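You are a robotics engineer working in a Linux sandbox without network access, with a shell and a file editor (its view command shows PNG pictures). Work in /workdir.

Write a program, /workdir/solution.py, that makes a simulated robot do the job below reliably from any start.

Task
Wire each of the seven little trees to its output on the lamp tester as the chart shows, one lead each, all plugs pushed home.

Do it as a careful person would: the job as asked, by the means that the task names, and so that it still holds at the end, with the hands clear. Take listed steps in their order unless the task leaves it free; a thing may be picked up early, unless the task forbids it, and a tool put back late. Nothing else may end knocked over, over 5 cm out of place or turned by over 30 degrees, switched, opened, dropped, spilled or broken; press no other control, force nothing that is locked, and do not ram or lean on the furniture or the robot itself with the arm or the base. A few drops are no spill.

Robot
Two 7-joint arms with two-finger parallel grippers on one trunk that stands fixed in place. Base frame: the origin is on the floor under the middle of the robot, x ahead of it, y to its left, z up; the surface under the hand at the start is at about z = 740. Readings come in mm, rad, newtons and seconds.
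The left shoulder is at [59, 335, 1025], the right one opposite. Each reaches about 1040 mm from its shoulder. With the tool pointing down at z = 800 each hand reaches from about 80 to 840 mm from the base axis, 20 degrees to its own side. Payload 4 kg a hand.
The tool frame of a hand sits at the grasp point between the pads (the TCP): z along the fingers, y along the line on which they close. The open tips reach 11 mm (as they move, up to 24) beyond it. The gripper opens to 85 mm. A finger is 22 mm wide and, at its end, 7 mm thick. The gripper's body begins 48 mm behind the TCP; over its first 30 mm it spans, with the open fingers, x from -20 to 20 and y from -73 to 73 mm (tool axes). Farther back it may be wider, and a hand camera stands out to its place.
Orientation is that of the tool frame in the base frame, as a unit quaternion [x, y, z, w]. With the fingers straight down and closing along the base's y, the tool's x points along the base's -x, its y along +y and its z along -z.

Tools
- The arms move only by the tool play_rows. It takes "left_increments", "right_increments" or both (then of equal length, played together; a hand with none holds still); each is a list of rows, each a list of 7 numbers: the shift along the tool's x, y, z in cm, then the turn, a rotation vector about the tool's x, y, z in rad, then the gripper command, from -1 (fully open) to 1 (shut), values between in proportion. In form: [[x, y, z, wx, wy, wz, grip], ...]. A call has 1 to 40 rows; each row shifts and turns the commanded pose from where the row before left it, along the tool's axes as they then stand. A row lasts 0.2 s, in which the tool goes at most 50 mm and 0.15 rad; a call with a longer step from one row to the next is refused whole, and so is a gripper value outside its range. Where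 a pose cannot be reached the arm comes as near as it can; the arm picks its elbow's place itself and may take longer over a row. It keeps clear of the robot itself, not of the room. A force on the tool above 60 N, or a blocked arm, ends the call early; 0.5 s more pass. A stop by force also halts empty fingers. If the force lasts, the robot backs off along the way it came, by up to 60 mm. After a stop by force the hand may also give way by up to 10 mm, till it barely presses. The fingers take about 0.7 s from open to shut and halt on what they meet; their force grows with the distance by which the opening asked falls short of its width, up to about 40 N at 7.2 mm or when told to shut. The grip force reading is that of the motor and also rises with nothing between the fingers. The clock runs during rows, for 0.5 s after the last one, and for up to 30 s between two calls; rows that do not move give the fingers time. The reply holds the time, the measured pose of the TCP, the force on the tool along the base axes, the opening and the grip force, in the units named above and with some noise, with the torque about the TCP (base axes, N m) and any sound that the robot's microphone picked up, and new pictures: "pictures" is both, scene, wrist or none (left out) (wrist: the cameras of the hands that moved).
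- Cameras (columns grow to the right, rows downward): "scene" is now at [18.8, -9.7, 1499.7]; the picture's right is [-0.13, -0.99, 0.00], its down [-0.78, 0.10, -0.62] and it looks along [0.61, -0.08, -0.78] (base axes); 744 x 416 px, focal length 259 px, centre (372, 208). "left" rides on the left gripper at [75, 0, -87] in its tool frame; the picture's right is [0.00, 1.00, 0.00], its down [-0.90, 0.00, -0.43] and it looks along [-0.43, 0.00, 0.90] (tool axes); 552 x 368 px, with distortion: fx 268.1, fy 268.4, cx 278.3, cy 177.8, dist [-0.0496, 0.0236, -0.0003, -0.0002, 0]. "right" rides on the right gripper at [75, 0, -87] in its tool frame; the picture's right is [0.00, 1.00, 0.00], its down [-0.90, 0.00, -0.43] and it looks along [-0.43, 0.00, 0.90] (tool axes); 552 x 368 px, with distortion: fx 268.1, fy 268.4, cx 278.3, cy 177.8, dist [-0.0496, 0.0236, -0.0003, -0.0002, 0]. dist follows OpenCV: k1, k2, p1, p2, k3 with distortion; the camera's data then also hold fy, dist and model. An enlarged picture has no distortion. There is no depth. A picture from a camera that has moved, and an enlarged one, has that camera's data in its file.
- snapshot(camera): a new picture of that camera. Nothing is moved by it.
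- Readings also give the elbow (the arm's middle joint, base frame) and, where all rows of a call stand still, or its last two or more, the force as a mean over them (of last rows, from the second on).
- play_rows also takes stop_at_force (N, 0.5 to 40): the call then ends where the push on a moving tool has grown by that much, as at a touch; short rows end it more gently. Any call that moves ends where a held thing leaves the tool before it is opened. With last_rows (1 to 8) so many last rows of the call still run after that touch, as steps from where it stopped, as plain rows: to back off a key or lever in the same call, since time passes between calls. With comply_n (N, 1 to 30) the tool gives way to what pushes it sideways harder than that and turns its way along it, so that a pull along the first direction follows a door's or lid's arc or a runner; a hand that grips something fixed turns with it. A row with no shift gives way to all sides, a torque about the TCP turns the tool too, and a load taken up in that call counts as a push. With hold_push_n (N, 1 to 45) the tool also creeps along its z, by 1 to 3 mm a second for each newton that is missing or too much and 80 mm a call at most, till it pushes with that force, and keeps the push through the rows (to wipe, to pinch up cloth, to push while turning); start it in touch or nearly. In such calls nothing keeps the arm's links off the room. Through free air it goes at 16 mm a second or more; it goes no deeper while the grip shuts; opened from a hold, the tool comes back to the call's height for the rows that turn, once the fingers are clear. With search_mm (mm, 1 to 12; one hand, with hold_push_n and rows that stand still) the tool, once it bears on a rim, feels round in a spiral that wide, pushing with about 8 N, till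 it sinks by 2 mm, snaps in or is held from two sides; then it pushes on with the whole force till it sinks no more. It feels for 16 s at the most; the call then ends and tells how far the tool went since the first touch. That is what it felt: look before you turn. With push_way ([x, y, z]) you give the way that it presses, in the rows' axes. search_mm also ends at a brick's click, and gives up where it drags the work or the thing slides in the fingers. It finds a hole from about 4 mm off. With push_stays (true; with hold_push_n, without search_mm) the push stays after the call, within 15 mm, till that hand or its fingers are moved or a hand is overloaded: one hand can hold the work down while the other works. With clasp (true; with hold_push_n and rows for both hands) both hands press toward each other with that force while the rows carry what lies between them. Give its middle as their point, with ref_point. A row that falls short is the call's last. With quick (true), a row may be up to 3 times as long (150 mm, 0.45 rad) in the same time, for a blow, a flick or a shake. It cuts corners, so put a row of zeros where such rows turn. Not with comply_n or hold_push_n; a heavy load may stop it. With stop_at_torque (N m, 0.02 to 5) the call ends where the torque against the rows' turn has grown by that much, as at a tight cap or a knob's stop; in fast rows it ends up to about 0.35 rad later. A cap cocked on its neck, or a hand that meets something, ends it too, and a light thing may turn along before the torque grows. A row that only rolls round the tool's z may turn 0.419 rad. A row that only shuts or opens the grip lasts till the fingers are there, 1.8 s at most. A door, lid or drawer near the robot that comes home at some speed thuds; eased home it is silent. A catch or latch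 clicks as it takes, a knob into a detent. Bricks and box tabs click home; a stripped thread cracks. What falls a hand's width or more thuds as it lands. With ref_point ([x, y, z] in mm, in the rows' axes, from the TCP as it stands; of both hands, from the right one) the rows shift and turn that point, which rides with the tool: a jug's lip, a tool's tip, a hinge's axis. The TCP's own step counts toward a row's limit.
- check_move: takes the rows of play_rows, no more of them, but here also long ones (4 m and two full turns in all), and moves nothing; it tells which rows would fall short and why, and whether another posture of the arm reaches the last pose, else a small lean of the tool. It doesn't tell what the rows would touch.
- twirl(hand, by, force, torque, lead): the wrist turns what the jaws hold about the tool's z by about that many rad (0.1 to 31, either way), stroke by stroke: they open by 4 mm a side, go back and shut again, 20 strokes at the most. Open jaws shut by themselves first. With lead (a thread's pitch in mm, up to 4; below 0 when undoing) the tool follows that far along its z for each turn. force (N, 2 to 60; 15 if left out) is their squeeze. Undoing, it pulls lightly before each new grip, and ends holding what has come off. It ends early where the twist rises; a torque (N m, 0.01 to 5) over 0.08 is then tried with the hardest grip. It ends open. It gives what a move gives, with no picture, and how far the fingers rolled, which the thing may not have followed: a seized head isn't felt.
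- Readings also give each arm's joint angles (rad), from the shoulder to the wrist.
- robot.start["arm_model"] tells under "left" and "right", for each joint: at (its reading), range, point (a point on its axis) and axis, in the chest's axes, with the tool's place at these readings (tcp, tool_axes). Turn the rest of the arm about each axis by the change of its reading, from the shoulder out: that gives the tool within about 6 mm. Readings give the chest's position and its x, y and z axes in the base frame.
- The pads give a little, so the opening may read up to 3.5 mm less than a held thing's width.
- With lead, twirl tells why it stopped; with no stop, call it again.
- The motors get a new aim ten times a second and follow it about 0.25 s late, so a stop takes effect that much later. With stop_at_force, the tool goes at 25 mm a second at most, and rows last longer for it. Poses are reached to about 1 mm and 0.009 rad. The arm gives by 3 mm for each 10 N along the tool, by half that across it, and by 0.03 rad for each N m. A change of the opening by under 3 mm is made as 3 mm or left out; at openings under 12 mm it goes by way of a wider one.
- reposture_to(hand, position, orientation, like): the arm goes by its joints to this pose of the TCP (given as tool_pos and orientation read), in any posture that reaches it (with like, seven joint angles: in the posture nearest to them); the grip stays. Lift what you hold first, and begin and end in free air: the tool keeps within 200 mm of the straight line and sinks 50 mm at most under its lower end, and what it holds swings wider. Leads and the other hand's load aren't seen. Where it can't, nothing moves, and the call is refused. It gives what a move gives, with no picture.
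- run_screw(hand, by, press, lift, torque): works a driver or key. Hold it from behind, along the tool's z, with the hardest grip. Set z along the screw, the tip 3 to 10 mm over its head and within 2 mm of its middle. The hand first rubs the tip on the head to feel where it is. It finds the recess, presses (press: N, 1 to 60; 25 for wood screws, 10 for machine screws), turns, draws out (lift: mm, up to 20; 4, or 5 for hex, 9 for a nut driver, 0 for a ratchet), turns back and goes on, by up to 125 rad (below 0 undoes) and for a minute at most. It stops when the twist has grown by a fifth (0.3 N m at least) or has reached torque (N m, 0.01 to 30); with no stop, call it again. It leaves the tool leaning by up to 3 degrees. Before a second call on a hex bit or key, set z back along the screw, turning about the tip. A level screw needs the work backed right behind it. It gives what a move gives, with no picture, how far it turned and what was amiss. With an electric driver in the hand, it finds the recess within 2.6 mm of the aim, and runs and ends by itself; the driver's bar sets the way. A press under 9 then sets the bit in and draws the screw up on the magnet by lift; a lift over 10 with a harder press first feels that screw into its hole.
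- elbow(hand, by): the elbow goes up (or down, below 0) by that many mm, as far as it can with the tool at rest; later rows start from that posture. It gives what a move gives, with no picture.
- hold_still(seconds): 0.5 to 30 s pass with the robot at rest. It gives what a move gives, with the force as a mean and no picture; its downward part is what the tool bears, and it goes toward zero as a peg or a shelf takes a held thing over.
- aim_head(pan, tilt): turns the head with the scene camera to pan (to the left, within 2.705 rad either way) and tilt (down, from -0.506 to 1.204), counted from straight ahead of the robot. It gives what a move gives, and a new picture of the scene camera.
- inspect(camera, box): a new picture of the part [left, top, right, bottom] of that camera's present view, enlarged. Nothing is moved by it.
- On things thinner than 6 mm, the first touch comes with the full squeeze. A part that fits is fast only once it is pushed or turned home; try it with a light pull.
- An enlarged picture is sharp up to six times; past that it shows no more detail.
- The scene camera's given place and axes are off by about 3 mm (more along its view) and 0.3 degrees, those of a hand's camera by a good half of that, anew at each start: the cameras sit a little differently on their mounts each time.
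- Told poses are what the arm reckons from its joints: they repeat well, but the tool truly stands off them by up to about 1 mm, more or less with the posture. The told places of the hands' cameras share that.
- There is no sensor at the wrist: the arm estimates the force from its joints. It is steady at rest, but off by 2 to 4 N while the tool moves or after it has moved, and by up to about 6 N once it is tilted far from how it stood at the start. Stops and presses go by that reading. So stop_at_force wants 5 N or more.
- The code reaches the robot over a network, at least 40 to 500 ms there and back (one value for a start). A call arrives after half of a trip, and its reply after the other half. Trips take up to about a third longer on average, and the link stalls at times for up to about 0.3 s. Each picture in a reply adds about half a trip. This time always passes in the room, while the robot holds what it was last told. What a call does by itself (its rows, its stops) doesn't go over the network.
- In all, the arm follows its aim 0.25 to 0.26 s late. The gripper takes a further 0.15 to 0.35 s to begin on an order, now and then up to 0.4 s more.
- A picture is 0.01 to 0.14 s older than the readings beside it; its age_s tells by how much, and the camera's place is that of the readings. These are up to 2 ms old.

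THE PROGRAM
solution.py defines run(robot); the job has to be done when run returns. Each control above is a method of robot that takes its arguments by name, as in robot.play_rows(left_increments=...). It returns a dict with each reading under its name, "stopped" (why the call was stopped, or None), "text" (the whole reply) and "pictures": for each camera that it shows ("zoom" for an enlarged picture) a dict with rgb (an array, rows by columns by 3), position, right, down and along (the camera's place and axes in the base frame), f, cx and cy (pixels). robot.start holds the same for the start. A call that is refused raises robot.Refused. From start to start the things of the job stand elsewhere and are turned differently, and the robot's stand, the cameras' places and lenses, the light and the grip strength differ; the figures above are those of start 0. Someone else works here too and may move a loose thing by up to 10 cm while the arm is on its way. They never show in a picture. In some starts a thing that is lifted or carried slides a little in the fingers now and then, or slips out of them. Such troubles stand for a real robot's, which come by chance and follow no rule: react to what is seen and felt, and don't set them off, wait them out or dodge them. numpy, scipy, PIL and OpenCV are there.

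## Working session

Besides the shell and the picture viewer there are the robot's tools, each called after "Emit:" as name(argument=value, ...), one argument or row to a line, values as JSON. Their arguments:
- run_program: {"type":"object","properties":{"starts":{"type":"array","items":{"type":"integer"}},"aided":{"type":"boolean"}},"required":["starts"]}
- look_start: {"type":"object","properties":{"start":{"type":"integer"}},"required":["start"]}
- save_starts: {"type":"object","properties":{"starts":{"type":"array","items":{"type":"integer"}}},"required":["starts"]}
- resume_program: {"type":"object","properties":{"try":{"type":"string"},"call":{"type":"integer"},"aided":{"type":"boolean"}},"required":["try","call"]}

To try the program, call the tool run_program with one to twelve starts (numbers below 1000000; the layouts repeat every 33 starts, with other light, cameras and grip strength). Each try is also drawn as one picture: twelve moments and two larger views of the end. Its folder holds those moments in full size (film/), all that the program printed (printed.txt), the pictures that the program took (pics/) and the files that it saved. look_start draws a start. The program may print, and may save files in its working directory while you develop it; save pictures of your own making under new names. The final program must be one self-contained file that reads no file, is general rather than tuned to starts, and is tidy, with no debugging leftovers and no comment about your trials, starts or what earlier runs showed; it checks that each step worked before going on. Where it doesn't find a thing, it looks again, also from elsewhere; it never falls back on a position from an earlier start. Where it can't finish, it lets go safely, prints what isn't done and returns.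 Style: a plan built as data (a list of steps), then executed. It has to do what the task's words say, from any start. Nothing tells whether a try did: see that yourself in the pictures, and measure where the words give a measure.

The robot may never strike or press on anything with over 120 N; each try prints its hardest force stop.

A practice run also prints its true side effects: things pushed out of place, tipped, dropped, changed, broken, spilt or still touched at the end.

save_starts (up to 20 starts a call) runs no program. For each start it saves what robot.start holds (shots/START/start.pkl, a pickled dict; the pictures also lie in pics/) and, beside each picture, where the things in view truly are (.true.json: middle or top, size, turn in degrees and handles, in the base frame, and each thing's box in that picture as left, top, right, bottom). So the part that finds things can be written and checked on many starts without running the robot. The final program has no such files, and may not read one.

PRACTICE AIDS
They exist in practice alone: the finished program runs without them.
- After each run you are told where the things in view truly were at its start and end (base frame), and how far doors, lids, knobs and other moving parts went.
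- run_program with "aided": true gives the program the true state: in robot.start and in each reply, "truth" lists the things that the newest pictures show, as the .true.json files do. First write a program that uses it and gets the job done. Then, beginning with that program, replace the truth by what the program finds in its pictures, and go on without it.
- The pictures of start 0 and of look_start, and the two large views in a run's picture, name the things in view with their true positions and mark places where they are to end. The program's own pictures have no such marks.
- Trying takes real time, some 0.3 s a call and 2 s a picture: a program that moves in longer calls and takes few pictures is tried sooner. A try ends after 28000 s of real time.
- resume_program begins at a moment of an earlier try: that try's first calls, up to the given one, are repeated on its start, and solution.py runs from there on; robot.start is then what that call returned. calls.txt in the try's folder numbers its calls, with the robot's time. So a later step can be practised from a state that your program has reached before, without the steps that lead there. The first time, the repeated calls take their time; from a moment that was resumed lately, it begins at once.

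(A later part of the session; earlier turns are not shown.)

```bash
cd /workdir; ls; ls src tmp runs; wc -l src/*; cat build.sh
```

```text
build.sh
pics
runs
shots
solution.py
src
start0
tmp
runs:
002_start1
003_start0
005_start0
006_start0
007_start0
008_start0
008_start1
008_start13
008_start18
008_start2
008_start7
009_start0
009_start13
009_start2
010_start0
010_start13
010_start2
011_start0
011_start1
011_start13
011_start2
012_start0
012_start1
013_start0
013_start1
013_start13
013_start18
013_start2
013_start3
013_start4
013_start7
014_start0
015_start1
016_start0
016_start2
016_start3
016_start4
017_start4
018_start4
019_start1
019_start12
019_start18
019_start5
019_start6
019_start7
019_start8
019_start9
020_start1

src:
a_head.py
b_boxes.py
c_leads.py
d_hands.py
e_choices.py
f_job.py
z_debug.py

tmp:
cam.py
core.py
draw.py
e1.py
e2.py
e20.py
e21.py
e3.py
ed.py
fn.sh
g.py
lib.py
m.png
m3.py
mk.sh
mock.py
mont.py
mont2.py
o.png
off.py
show.py
src_v1
src_v2
sum.py
sv.py
t1.py
t10.py
t11.py
t12.py
t13.py
t2.py
t3.py
t4.py
t5.py
t6.py
t7.py
t8.py
t9.py
test_posture.py
v.py
  160 src/a_head.py
  239 src/b_boxes.py
  210 src/c_leads.py
  224 src/d_hands.py
  250 src/e_choices.py
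  383 src/f_job.py
   76 src/z_debug.py
 1542 total
#!/bin/bash
# build.sh [steps]  -> development build
cd /workdir; cat src/[a-z]_*.py > solution.py; echo "STEPS, SNAPS = ${1:-99}, ${2:-0}" >> solution.py; python -m pyflakes solution.py 2>/dev/null; python -c "import ast;ast.parse(open('solution.py').read())"
```

```bash
cd /workdir; cat src/a_head.py src/b_boxes.py
```

```text
"""Wire each little tree to its output on the lamp tester, as the chart shows.

The head camera finds the boxes, reads the chart and follows every cord from plug to
plug. The hands move one plug at a time, aim by their own cameras and push until the
plug snaps home. Lengths are in mm, angles in rad. A yaw is the way in which a pin points.
"""
from dataclasses import dataclass, field, replace
from functools import cached_property, lru_cache
from itertools import combinations

import cv2
import numpy as np
from scipy import ndimage
from scipy.optimize import linear_sum_assignment
from scipy.spatial import cKDTree
from scipy.spatial.transform import Rotation

# The things of the job. Places along a plug count from the middle of its body.
TABLE = 740.0
PLUG_RADIUS, CORD_RADIUS = 7.0, 2.0
PLUG_Z = TABLE + PLUG_RADIUS
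CORD_Z = TABLE + CORD_RADIUS
SOCKET_Z = TABLE + 30.0
RING_RADIUS = 8.0
BODY_END, PIN_END, CONE_END = 13.0, 27.0, -23.0
CORD_LENGTH, CORD_STRIDE = 441.0, 7.0
TROUGH_TOP, TREE_TOP = TABLE + 55.0, TABLE + 165.0
LEADS_DEPTH = 320.0
LEADS_HALF_WIDTH = 600.0

# The hands. Heights are those of the grasp point between the pads.
FINGER_TIPS, FINGER_WIDTH, FINGER_THICKNESS = 24.0, 22.0, 7.0
GRASP_Z = TABLE + FINGER_TIPS + 1.0
CARRY_Z = TABLE + 78.0
HOVER_Z = TABLE + 110.0
HOIST_Z, HOIST_PITCH = TABLE + 530.0, -0.9
TRAIL_Z, TRAIL_LENGTH, TRAIL_SLIDE = TABLE + 430.0, 230.0, 60.0
HANG_BACK, LAID_LENGTH = 15.0, 420.0
UPPER_ARM, FOREARM, WRIST_TO_TOOL = 421.0, 314.0, 310.0
PUSH_RESERVE = 32.0
GRIP_AT = -10.0
WIDE, OPEN, PINCH, SHUT = 85.0, 21.0, 13.0, 0.0
TRIES = 8

UP = np.array([0.0, 0.0, 1.0])


class Mishap(Exception):
    """A step did not go as it should; it may be tried again after a new look."""


# ---------------------------------------------------------------- geometry and pictures

def ahead(yaw):
    return np.array([np.cos(yaw), np.sin(yaw), 0.0])


def leftward(yaw):
    return ahead(yaw + np.pi / 2)


def wrap(angle):
    return (angle + np.pi) % (2 * np.pi) - np.pi


def at_height(point, z):
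    return np.array([point[0], point[1], z], float)


def local(points, origin, yaw):
    """Level coordinates (ahead, leftward) of points in a frame that stands at origin."""
    frame = np.array([ahead(yaw)[:2], leftward(yaw)[:2]])
    return (np.asarray(points)[..., :2] - origin[:2]) @ frame.T


def project(cam, points):
    """Pixels (column, row) of base-frame points."""
    axes = np.array([cam["right"], cam["down"], cam["along"]], np.float32)
    q = (np.asarray(points, np.float32) - np.asarray(cam["position"], np.float32)) @ axes.T
    depth = np.maximum(q[..., 2], 1.0)
    x, y = q[..., 0] / depth, q[..., 1] / depth
    if "dist" in cam:
        k1, k2, p1, p2, k3 = (float(k) for k in cam["dist"])
        r2 = np.minimum(x * x + y * y, 4.0)
        gain = 1 + r2 * (k1 + r2 * (k2 + r2 * k3))
        x, y = (x * gain + 2 * p1 * x * y + p2 * (r2 + 2 * x * x),
                y * gain + 2 * p2 * x * y + p1 * (r2 + 2 * y * y))
    return np.stack([cam["cx"] + cam["f"] * x, cam["cy"] + cam.get("fy", cam["f"]) * y], -1)


def slide_to_height(points, eye, z):
    """Where the lines of sight from eye through points meet the height z."""
    rays = np.asarray(points, float) - eye
    return eye + rays * ((z - eye[2]) / rays[..., 2:])


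class View:
    """A plane as some pictures show it: pixel (row, col) is origin + row*down + col*right."""

    def __init__(self, cams, origin, down, right, shape):
        self.origin, self.down, self.right = origin, down, right
        self.step = np.linalg.norm(right)
        self.eye = np.asarray(cams[0]["position"], float)
        points = self.place(*np.indices(shape, np.float32))
        self.rgb = np.zeros((*shape, 3), np.float32)
        best = np.zeros(shape, np.float32)
        for cam in cams:
            u, v = np.moveaxis(project(cam, points).astype(np.float32), -1, 0).copy()
            height, width = cam["rgb"].shape[:2]
            margin = np.minimum(np.minimum(u, width - 1 - u), np.minimum(v, height - 1 - v))
            part = cv2.remap(np.asarray(cam["rgb"], np.float32), u, v, cv2.INTER_LINEAR)
            np.copyto(self.rgb, part, where=(margin > best)[..., None])
            best = np.maximum(best, margin)
        self.seen = best > 0

    @classmethod
    def level(cls, cams, origin, yaw, along, across, step=1.0):
        """The level plane through origin, over two ranges of the frame that stands there."""
        corner = origin + along[1] * ahead(yaw) + across[1] * leftward(yaw)
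        shape = [int((high - low) / step) + 1 for low, high in (along, across)]
        return cls(cams, corner, -step * ahead(yaw), -step * leftward(yaw), shape)

    @classmethod
    def upright(cls, cams, origin, yaw, half_height, half_width, step):
        """The upright plane through origin that faces a pin with this yaw."""
        corner = origin + half_height * UP + half_width * leftward(yaw)
        shape = [int(2 * half / step) + 1 for half in (half_height, half_width)]
        return cls(cams, corner, -step * UP, -step * leftward(yaw), shape)

    def place(self, rows, cols):
        return self.origin + np.multiply.outer(rows, self.down) + np.multiply.outer(cols, self.right)

    def pixel(self, points):
        """(rows, cols) of points in the plane; a level plane also takes them without z."""
        n = np.shape(points)[-1]
        offset = points - self.origin[:n]
        return np.array([offset @ axis[:n] / (axis @ axis) for axis in (self.down, self.right)])

    def sample(self, image, points, order=1, outside=0.0):
        return ndimage.map_coordinates(image, self.pixel(points), order=order, cval=outside)


def blur(image, sigma):
    return cv2.GaussianBlur(image, (0, 0), sigma)


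def peaks(image, spacing, floor):
    """(rows, cols) of the local maxima above floor."""
    return np.nonzero((image >= cv2.dilate(image, np.ones((spacing, spacing)))) & (image > floor))


def grid(*ranges):
    """All combinations of the values in the ranges, one a row."""
    return np.stack(np.meshgrid(*ranges, indexing="ij"), -1).reshape(-1, len(ranges))


def span(low, high, step):
    return np.arange(low, high + step / 2, step)


# ---------------------------------------------------------------- boxes and their sockets

@dataclass(eq=False)
class Box:
    """The tester or a trough. Its place is the middle of its row of sockets."""
    name: str
    count: int
    pitch: float
    width: float
    top: float
    has_trees: bool
    depth: float = 100.0
    place: np.ndarray = None
    yaw: float = 0.0
    looks: np.ndarray = None
    steady: bool = False  # it stands against the rail
    filled: set = field(default_factory=set)
    snapped: set = field(default_factory=set)

    def offsets(self):
        return self.pitch * ((self.count - 1) / 2 - np.arange(self.count))

    def socket(self, index):
        return self.place + self.offsets()[index] * leftward(self.yaw)

    def corners(self):
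        return np.array([at_height(self.place + a * ahead(self.yaw) + b * leftward(self.yaw), z)
                         for a, b, z in grid([0, self.depth], [-self.width / 2, self.width / 2],
                                             [TABLE, self.top])])

    def holds(self, points, margin):
        """Which points lie in the box or among its trees, or within margin of them."""
        inward, across = np.moveaxis(local(points, self.place, self.yaw), -1, 0)
        top = np.where(self.has_trees & (inward > 35 - margin), TREE_TOP, self.top)
        return ((inward > -margin) & (inward < self.depth + margin)
                & (abs(across) < self.width / 2 + margin) & (points[..., 2] < top + margin))


@dataclass(frozen=True)
class Socket:
    box: Box
    index: int

    @property
    def place(self):
        return self.box.socket(self.index)

    @property
    def filled(self):
        return self.index in self.box.filled

    @property
    def snapped(self):
        return self.index in self.box.snapped

    def __str__(self):
        return f"socket {self.index + 1} of the {self.box.name}"


def new_boxes():
    return [Box("tester", 7, 38.0, 276.0, TABLE + 70, False),
            Box("long trough", 4, 62.0, 258.0, TROUGH_TOP, True),
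            Box("short trough", 3, 62.0, 196.0, TROUGH_TOP, True)]


def ring_map(view):
    """How much each point of an upright view looks like the middle of a socket's ring."""
    step = view.step
    image = blur(np.log(view.rgb + 12), 0.5 / step)
    gx, gy = (cv2.Sobel(image, cv2.CV_32F, *d) / (8 * step) for d in ((1, 0), (0, 1)))
    total = np.zeros(image.shape[:2], np.float32)
    turns = np.linspace(0, np.pi, 8, endpoint=False)
    for turn in turns:
        c, s = float(np.cos(turn)), float(np.sin(turn))
        radial = np.linalg.norm(c * gx + s * gy, axis=2)
        tangent = np.linalg.norm(c * gy - s * gx, axis=2)
        edge = blur((radial - tangent) / (radial + tangent + 0.06), 0.6 / step)
        for radius, weight in ((RING_RADIUS, 0.7), (2.3, 0.3)):
            for side in (-radius / step, radius / step):
                shift = np.float32([[1, 0, -side * c], [0, 1, -side * s]])
                total += weight * cv2.warpAffine(edge, shift, total.shape[::-1])
    return total / (2 * len(turns))


def ring_scores(view, rings, points):
    """The ring map at points of the sockets' height, seen through the upright view."""
    normal = np.cross(view.down, view.right)
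    rays = points - view.eye
    through = view.eye + rays * ((view.origin - view.eye) @ normal / (rays @ normal))[..., None]
    return view.sample(rings, through)


def top_view(cams, box, place, yaw, margin):
    """The front strip of a box's top, as it would look at this place."""
    half = box.width / 2 + 6 + margin
    return View.level(cams, at_height(place, box.top), yaw, (-8 - margin, 42 + margin), (-half, half))


def find_boxes(cams, middle):
    """The three boxes near middle, known by their rows of empty rings; None if one is missing."""
    view = View.upright(cams, at_height(middle, SOCKET_Z), 0.0, 170, LEADS_HALF_WIDTH, 0.7)
    rings = ring_map(view)
    spots = slide_to_height(view.place(*peaks(rings, 15, 0.22)), view.eye, SOCKET_Z)
    boxes = new_boxes()
    for box in boxes:
        if not len(spots):
            return None
        yaws = span(-0.55, 0.55, 0.005)
        lefts = np.array([leftward(yaw) for yaw in yaws])
        middles = spots[:, None, None] - box.offsets()[:, None, None] * lefts
        sockets = middles[..., None, :] + box.offsets()[:, None] * lefts[:, None]
        scores = ring_scores(view, rings, sockets)
        fit = scores.mean(-1) + 0.3 * scores.min(-1)
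        best = np.unravel_index(fit.argmax(), fit.shape)
        if fit[best] < 0.3:
            return None
        near = sockets[best][:, None] + grid(span(-2.5, 2.5, 0.25), span(-2.5, 2.5, 0.25), [0])
        found = near[np.arange(box.count), ring_scores(view, rings, near).argmax(1)]
        left = box.offsets() @ found
        box.place, box.yaw = found.mean(0), np.arctan2(-left[0], left[1])
        box.looks = top_view(cams, box, box.place, box.yaw, 0).rgb
        spots = spots[abs(local(spots, box.place, box.yaw)[:, 1]) > box.width / 2]
    return boxes


def follow_box(cams, box):
    """Find a box again by the look of its top. Returns False if it is not to be seen."""
    def best_match(place, yaws, margin):
        matches = []
        for yaw in yaws:
            view = top_view(cams, box, place, yaw, margin)
            _, score, _, (col, row) = cv2.minMaxLoc(
                cv2.matchTemplate(view.rgb, box.looks, cv2.TM_CCOEFF_NORMED))
            matches.append((score, place + (row - margin) * view.down + (col - margin) * view.right, yaw))
        return max(matches, key=lambda match: match[0])

    score, place, yaw = best_match(box.place, box.yaw + span(-0.01, 0.01, 0.005), 4)
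    if score < 0.93:
        score, place, yaw = best_match(box.place, box.yaw + span(-0.48, 0.48, 0.04), 125)
        score, place, yaw = best_match(place, yaw + span(-0.03, 0.03, 0.005), 6)
    if score < 0.6:
        return False
    box.steady &= np.linalg.norm(place - box.place) < 6 and abs(yaw - box.yaw) < 0.03
    box.place, box.yaw = place, yaw
    return True


def looks_empty(cams, socket):
    """Whether the whole ring of a socket is to be seen."""
    view = View.upright(cams, socket.place, socket.box.yaw, 20, 20, 0.7)
    score = ring_map(view)[23:35, 23:35].max()
    RINGS.append(round(float(score), 2))
    return score > 0.37

RINGS = []

def ring_colour(cams, socket):
    """The colour of a tree's ring, against the white of its trough."""
    view = View.upright(cams, socket.place, socket.box.yaw, 14, 14, 0.5)
    radius = np.hypot(*(np.indices(view.seen.shape) - 28)) / 2
    return (np.median(view.rgb[(radius > 3.5) & (radius < 6.5)], 0)
            / np.median(view.rgb[(radius > 11) & (radius < 14)], 0))


# ---------------------------------------------------------------- the chart

GLYPHS = {
    1: "..### ##### ..### ..### ..### ..### ..###",
    2: ".###. ##.## ##.## ..##. .##.. ##... #####",
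    3: ".###. ##.## ...## ..##. ...## ##.## .###.",
    4: "..##. .###. .###. ##.#. ##.#. ##### ...#.",
    5: "##### ##... ####. ##.## ...## ##.## .###.",
    6: ".###. ##.## ##... ##### ##.## ##.## .###.",
    7: "##### ...## ...## ..##. .##.. .##.. .##..",
}


def blobs_on_paper(rgb, mask):
    """The blobs of a mask that have white paper all round: (middle, points, colour against it)."""
    count, labels, stats, middles = cv2.connectedComponentsWithStats(mask.astype(np.uint8))
    bright = np.percentile(rgb.min(2), 95)
    found = []
    for k in range(1, count):
        if stats[k, cv2.CC_STAT_AREA] < 100:
            continue
        blob = (labels == k).astype(np.uint8)
        rim = cv2.dilate(blob, np.ones((11, 11))) > cv2.dilate(blob, np.ones((5, 5)))
        paper = np.percentile(rgb[rim], 40, axis=0)
        if paper.min() > 0.65 * bright and paper.min() > 0.75 * paper.max():
            found.append((middles[k], np.argwhere(blob)[:, ::-1], np.median(rgb[blob > 0], 0) / paper))
    return found


def even_row(blobs, count):
    """The heaviest row of so many evenly spaced blobs, from left to right; None if there is none."""
    middles = np.array([blob[0] for blob in blobs]).reshape(-1, 2)
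    rows = []
    for first, last in combinations(middles[np.argsort(middles[:, 0])], 2):
        misses = np.linalg.norm(np.linspace(first, last, count)[:, None] - middles, axis=2)
        if misses.min(1).max() < 0.25 * (last[0] - first[0]) / (count - 1):
            rows.append([blobs[k] for k in misses.argmin(1)])
    return max(rows, key=lambda row: min(len(blob[1]) for blob in row), default=None)


def read_chart(cam):
    """The chart's columns as (colour of the tree, number of its output); None if unclear."""
    rgb = blur(np.asarray(cam["rgb"], np.float32) + 1, 0.6)
    value = rgb.max(2)
    dark = value < 0.55 * cv2.morphologyEx(value, cv2.MORPH_CLOSE, np.ones((25, 25)))
    digits = even_row([blob for blob in blobs_on_paper(rgb, dark) if np.ptp(blob[2]) < 0.12], len(GLYPHS))
    if digits is None:
        return None
    middles = np.array([blob[0] for blob in digits])
    row = (middles[-1] - middles[0]) / (len(digits) - 1)
    pitch = np.linalg.norm(row)

    tinted = cv2.morphologyEx((rgb.min(2) < 0.72 * value).astype(np.uint8), cv2.MORPH_OPEN,
                              np.ones((int(pitch / 4),) * 2))
    discs = {}
    for middle, points, colour in blobs_on_paper(rgb, tinted):
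        k = int(np.argmin(abs((middles - middle) @ row)))
        if 0.2 < len(points) / pitch ** 2 < 0.7 and 1.5 < (middles[k] - middle)[1] / pitch < 4:
            discs[k] = middle, colour
    if len(discs) < len(digits) - 1:
        return None
    rises = np.polyfit(list(discs), [middles[k] - discs[k][0] for k in discs], 1)

    glyphs = np.array([[c == "#" for c in text if c != " "] for text in GLYPHS.values()], float)
    likeness = []
    for k, (_, points, _) in enumerate(digits):
        upright = np.linalg.solve(np.array([row, rises[0] * k + rises[1]]).T, points.T)
        shape = np.histogram2d(upright[1], upright[0], bins=(7, 5))[0].ravel()
        likeness.append([np.corrcoef(shape, glyph)[0, 1] for glyph in glyphs])
    columns, numbers = linear_sum_assignment(-np.array(likeness))
    if np.array(likeness)[columns, numbers].min() < 0.45:
        return None
    return [(discs[k][1] if k in discs else np.ones(3), list(GLYPHS)[n]) for k, n in zip(columns, numbers)]
```

```bash
cd /workdir; cat src/d_hands.py
```

```text
# ---------------------------------------------------------------- the hands

FINGERS_DOWN = np.diag([-1.0, 1.0, -1.0])

# Points on the outside of a hand that stands open for a plug, and of its camera, in the tool frame.
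HULL = np.concatenate(
    [grid([-x, 0, x], [-y, 0, y], [z]) for z, x, y in (
        (24, 11, 17), (16, 11, 21), (3, 11, 22), (-10, 11, 23), (-18, 19, 33), (-27, 19, 42), (-33, 19, 45),
        (-39, 19, 49), (-45, 20, 52), (-55, 20, 58), (-66, 20, 64), (-90, 36, 45), (-130, 36, 45))]
    + [grid([55, 95], [-25, 25], [-70, -105])])


@dataclass(frozen=True)
class Pose:
    """A place of the tool. Its camera is behind it; lean rolls it about the way ahead."""
    place: np.ndarray
    yaw: float
    lean: float = 0.0
    pitch: float = 0.0

    @property
    def axes(self):
        return Rotation.from_euler("ZXY", [self.yaw, self.lean, self.pitch]).as_matrix() @ FINGERS_DOWN

    def moved(self, forward=0.0, left=0.0, up=0.0):
        return replace(self, place=self.place + forward * ahead(self.yaw) + left * leftward(self.yaw) + up * UP)

    def drawn_back(self, distance):
        return replace(self, place=self.place - distance * self.axes[:, 2])

    def at(self, z):
        return replace(self, place=at_height(self.place, z))

    def hull(self):
        return self.place + HULL @ self.axes.T

    def clear_of(self, boxes, margin=3.0):
        return not any(box.holds(self.hull(), margin).any() for box in boxes)

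    def steps_to(self, goal, stride):
        start, end = (np.array([*p.place, p.yaw, p.lean, p.pitch]) for p in (self, goal))
        change = end - start
        count = int(max(np.linalg.norm(change[:3]) / stride, np.linalg.norm(change[3:]) / 0.14)) + 1
        return [Pose(v[:3], *v[3:]) for v in np.linspace(start, end, count + 1)[1:]]


class Hand:
    """An arm with its gripper and camera."""

    def __init__(self, robot, name):
        self.robot, self.name = robot, name
        self.side = 1 if name == "left" else -1
        self.shoulder = np.array([59.0, 335.0 * self.side, 1025.0])
        self.home = Pose(np.array([395.0, 480.0 * self.side, 990.0]), self.side * np.pi / 2)
        self.reply = robot.start
        self.opening = self.width
        self.depth = GRASP_Z - PLUG_Z  # how far beyond the grasp point the held plug's axis lies
        self.camera_shift = 0.0
        self.home_posture = None
        self.heard_snap = False

    def own_yaw(self, yaw):
        """The same yaw, counted within the range through which this wrist turns."""
        middle = 1.96 * self.side
        return middle + wrap(yaw - middle)

    def wrist(self, pose):
        """Where the wrist is in this pose, from the shoulder."""
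        return pose.place - WRIST_TO_TOOL * pose.axes[:, 2] - self.shoulder

    def reaches(self, pose):
        return 258 < np.linalg.norm(self.wrist(pose)) < 722 and -0.42 < self.side * self.own_yaw(pose.yaw) < 4.3

    def ease(self, pose):
        """How far the arm is, in this pose, from having its upper arm upright, its wrist folded or its elbow straight."""
        wrist = self.wrist(pose)
        distance = np.linalg.norm(wrist)
        spread = (UPPER_ARM ** 2 + distance ** 2 - FOREARM ** 2) / (2 * UPPER_ARM * distance)
        rise = np.arcsin(wrist[2] / distance) + np.arccos(np.clip(spread, -1, 1))
        elbow = UPPER_ARM * (np.cos(rise) * ahead(np.arctan2(wrist[1], wrist[0])) + np.sin(rise) * UP)
        fold = np.arccos(np.clip((wrist - elbow) @ pose.axes[:, 2] / FOREARM, -1, 1))
        return min(np.pi / 2 - 0.1 - rise, 2.04 - fold, (720 - distance) / 200)

    def hoisted(self, place, z=HOIST_Z):
        """The easiest pose at this height from which a lead hangs over a place."""
        poses = [Pose(at_height(place, z), self.side * yaw, pitch=HOIST_PITCH).moved(HANG_BACK)
                 for yaw in span(0, 2.1, 0.1)]
        return max(poses, key=lambda pose: self.ease(pose) + 0.03 * abs(pose.yaw))

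    @property
    def pose(self):
        axes = Rotation.from_quat(self.reply[f"{self.name}_orientation"]).as_matrix()
        yaw, lean, pitch = Rotation.from_matrix(axes @ FINGERS_DOWN).as_euler("ZXY")
        return Pose(np.array(self.reply[f"{self.name}_tool_pos"], float), self.own_yaw(yaw), lean, pitch)

    @property
    def width(self):
        return self.reply[f"{self.name}_grip_width"]

    @property
    def holds(self):
        return self.opening == SHUT and self.width > 1.5

    @property
    def holds_plug(self):
        return self.opening == SHUT and 12.3 < self.width < 15.0

    @property
    def camera(self):
        cam = self.reply["pictures"][self.name]
        return {**cam, "position": cam["position"] + self.camera_shift * np.asarray(cam["right"])}

    def rows(self, goals, stride, rest):
        grip = 1 - 2 * min(self.opening, 85) / 85
        path = [self.pose]
        for goal in goals:
            path += path[-1].steps_to(replace(goal, yaw=self.own_yaw(goal.yaw)), stride)
        return [[*(a.axes.T @ (b.place - a.place) / 10).tolist(),
                 *Rotation.from_matrix(a.axes.T @ b.axes).as_rotvec().tolist(), grip]
                for a, b in zip(path, path[1:])] + [[0.0] * 6 + [grip]] * rest

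    def play(self, rows, look=False, **options):
        """Play rows; returns why they were stopped, or None."""
        for first in range(0, len(rows), 40):
            pictures = "wrist" if look and first + 40 >= len(rows) else "none"
            self.reply = self.robot.play_rows(**{f"{self.name}_increments": rows[first:first + 40]},
                                              pictures=pictures, **options)
            self.heard_snap |= any("heard" in line and "snap" in line for line in self.reply["text"].splitlines())
            if self.reply["stopped"]:
                break
        return self.reply["stopped"]

    def move(self, *goals, stride=45.0, look=False, slack=2.0):
        """Go through free air by way of these poses, and make sure of arriving within slack."""
        goal = goals[-1]
        stopped = self.play(self.rows(goals, stride, rest=2), look)
        if not stopped and np.linalg.norm(self.pose.place - goal.place) > slack:
            stopped = self.play(self.rows([goal], stride, rest=2), look)
        if stopped:
            raise Mishap(f"the {self.name} hand was stopped: {stopped}")
        if np.linalg.norm(self.pose.place - goal.place) > slack + 3 or np.linalg.norm(self.pose.axes - goal.axes) > 0.08:
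            raise Mishap(f"the {self.name} hand fell short of its aim")

    def feel(self, *goals, force=6.0, stride=5.0):
        """Go slowly by way of these poses; returns whether a touch ended the move."""
        return bool(self.play(self.rows(goals, stride, rest=0), stop_at_force=force))

    def set_opening(self, opening):
        self.opening = opening
        self.play(self.rows([], 0, rest=2))

    def push(self):
        """Push slowly straight ahead until the tool bears firmly."""
        self.feel(self.pose.moved(50), force=38, stride=1.5)

    def search(self):
        """Feel round for a hole straight ahead."""
        self.play(self.rows([], 0, rest=10), hold_push_n=20, push_way=[-1, 0, 0], search_mm=5)

    def park(self):
        """Rise along the fingers, clear of the trees, go out of the head camera's view and unwind the arm."""
        pose = self.pose
        if np.linalg.norm(pose.place - self.home.place) > 10:
            if pose.place[2] < TREE_TOP + 30:
                out = pose.drawn_back(max(0.0, HOVER_Z - pose.place[2]))
                self.move(out, replace(out, place=at_height(out.place - [40, 0, 0], TREE_TOP + 45)), slack=15)
            self.move(self.home, slack=15)
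        posture = np.array(self.reply[f"{self.name}_joint angles"])
        if self.home_posture is None:
            self.home_posture = posture
        elif abs(posture - self.home_posture).max() > 0.9:
            LOG("reposture", self.name, posture)
            self.reply = self.robot.reposture_to(
                hand=self.name, position=self.home.place.tolist(), like=self.home_posture.tolist(),
                orientation=Rotation.from_matrix(self.home.axes).as_quat().tolist())


class HeadError:
    """How the places that the head camera gives are off: by a shift, a stretch and a turn, learnt from the hands."""

    def __init__(self):
        self.terms, self.offsets = np.diag([0.3, 0.3, 150.0, 400.0]), np.zeros(4)

    @staticmethod
    def terms_at(place):
        x, y = place[0] - 500, place[1]
        return np.array([[1, 0, x, -y], [0, 1, y, x]])

    def learn(self, place, found):
        self.terms = np.r_[self.terms, self.terms_at(place)]
        self.offsets = np.r_[self.offsets, (found - place)[:2]]

    def corrected(self, place):
        fit = np.linalg.lstsq(self.terms, self.offsets, rcond=None)[0]
        return place + [*self.terms_at(place) @ fit, 0]


def centre_camera(hand):
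    """The fingers centre the plug that they hold: take the camera's sideways error from that."""
    pose = hand.pose
    x, y, z = pose.axes.T
    step = 0.25
    view = View([hand.camera], pose.place + hand.depth * z + 10 * x - 20 * y, -step * x, step * y, (220, 161))
    image = np.log(view.rgb.mean(2) + 25)
    mirrored = np.ascontiguousarray(image[:, 20:-20][:, ::-1])
    hand.camera_shift -= (cv2.matchTemplate(image, mirrored, cv2.TM_CCOEFF_NORMED).argmax() - 20) * step / 2


def find_socket(hand, socket, guess):
    """Where near guess the hand's camera sees this socket, by the empty rings of its box."""
    box = socket.box
    view = View.upright([hand.camera], guess, box.yaw, 24, 95, 0.5)
    rings = ring_map(view)
    empty = np.array([box.socket(k) - socket.place for k in range(box.count)
                      if k not in box.filled and abs(k - socket.index) * box.pitch < 80])
    shifts = grid(span(-14, 14, 0.5), span(-10, 10, 0.25)) @ np.array([ahead(box.yaw), leftward(box.yaw)])
    scores = ring_scores(view, rings, guess + shifts[:, None] + empty).clip(0)
    best = (scores ** 2).sum(1).argmax()
    LOG("rings", scores[best], shifts[best])
    if scores[best].max() < 0.27:
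        raise Mishap(f"{socket} is not where it was")
    return guess + shifts[best]
```

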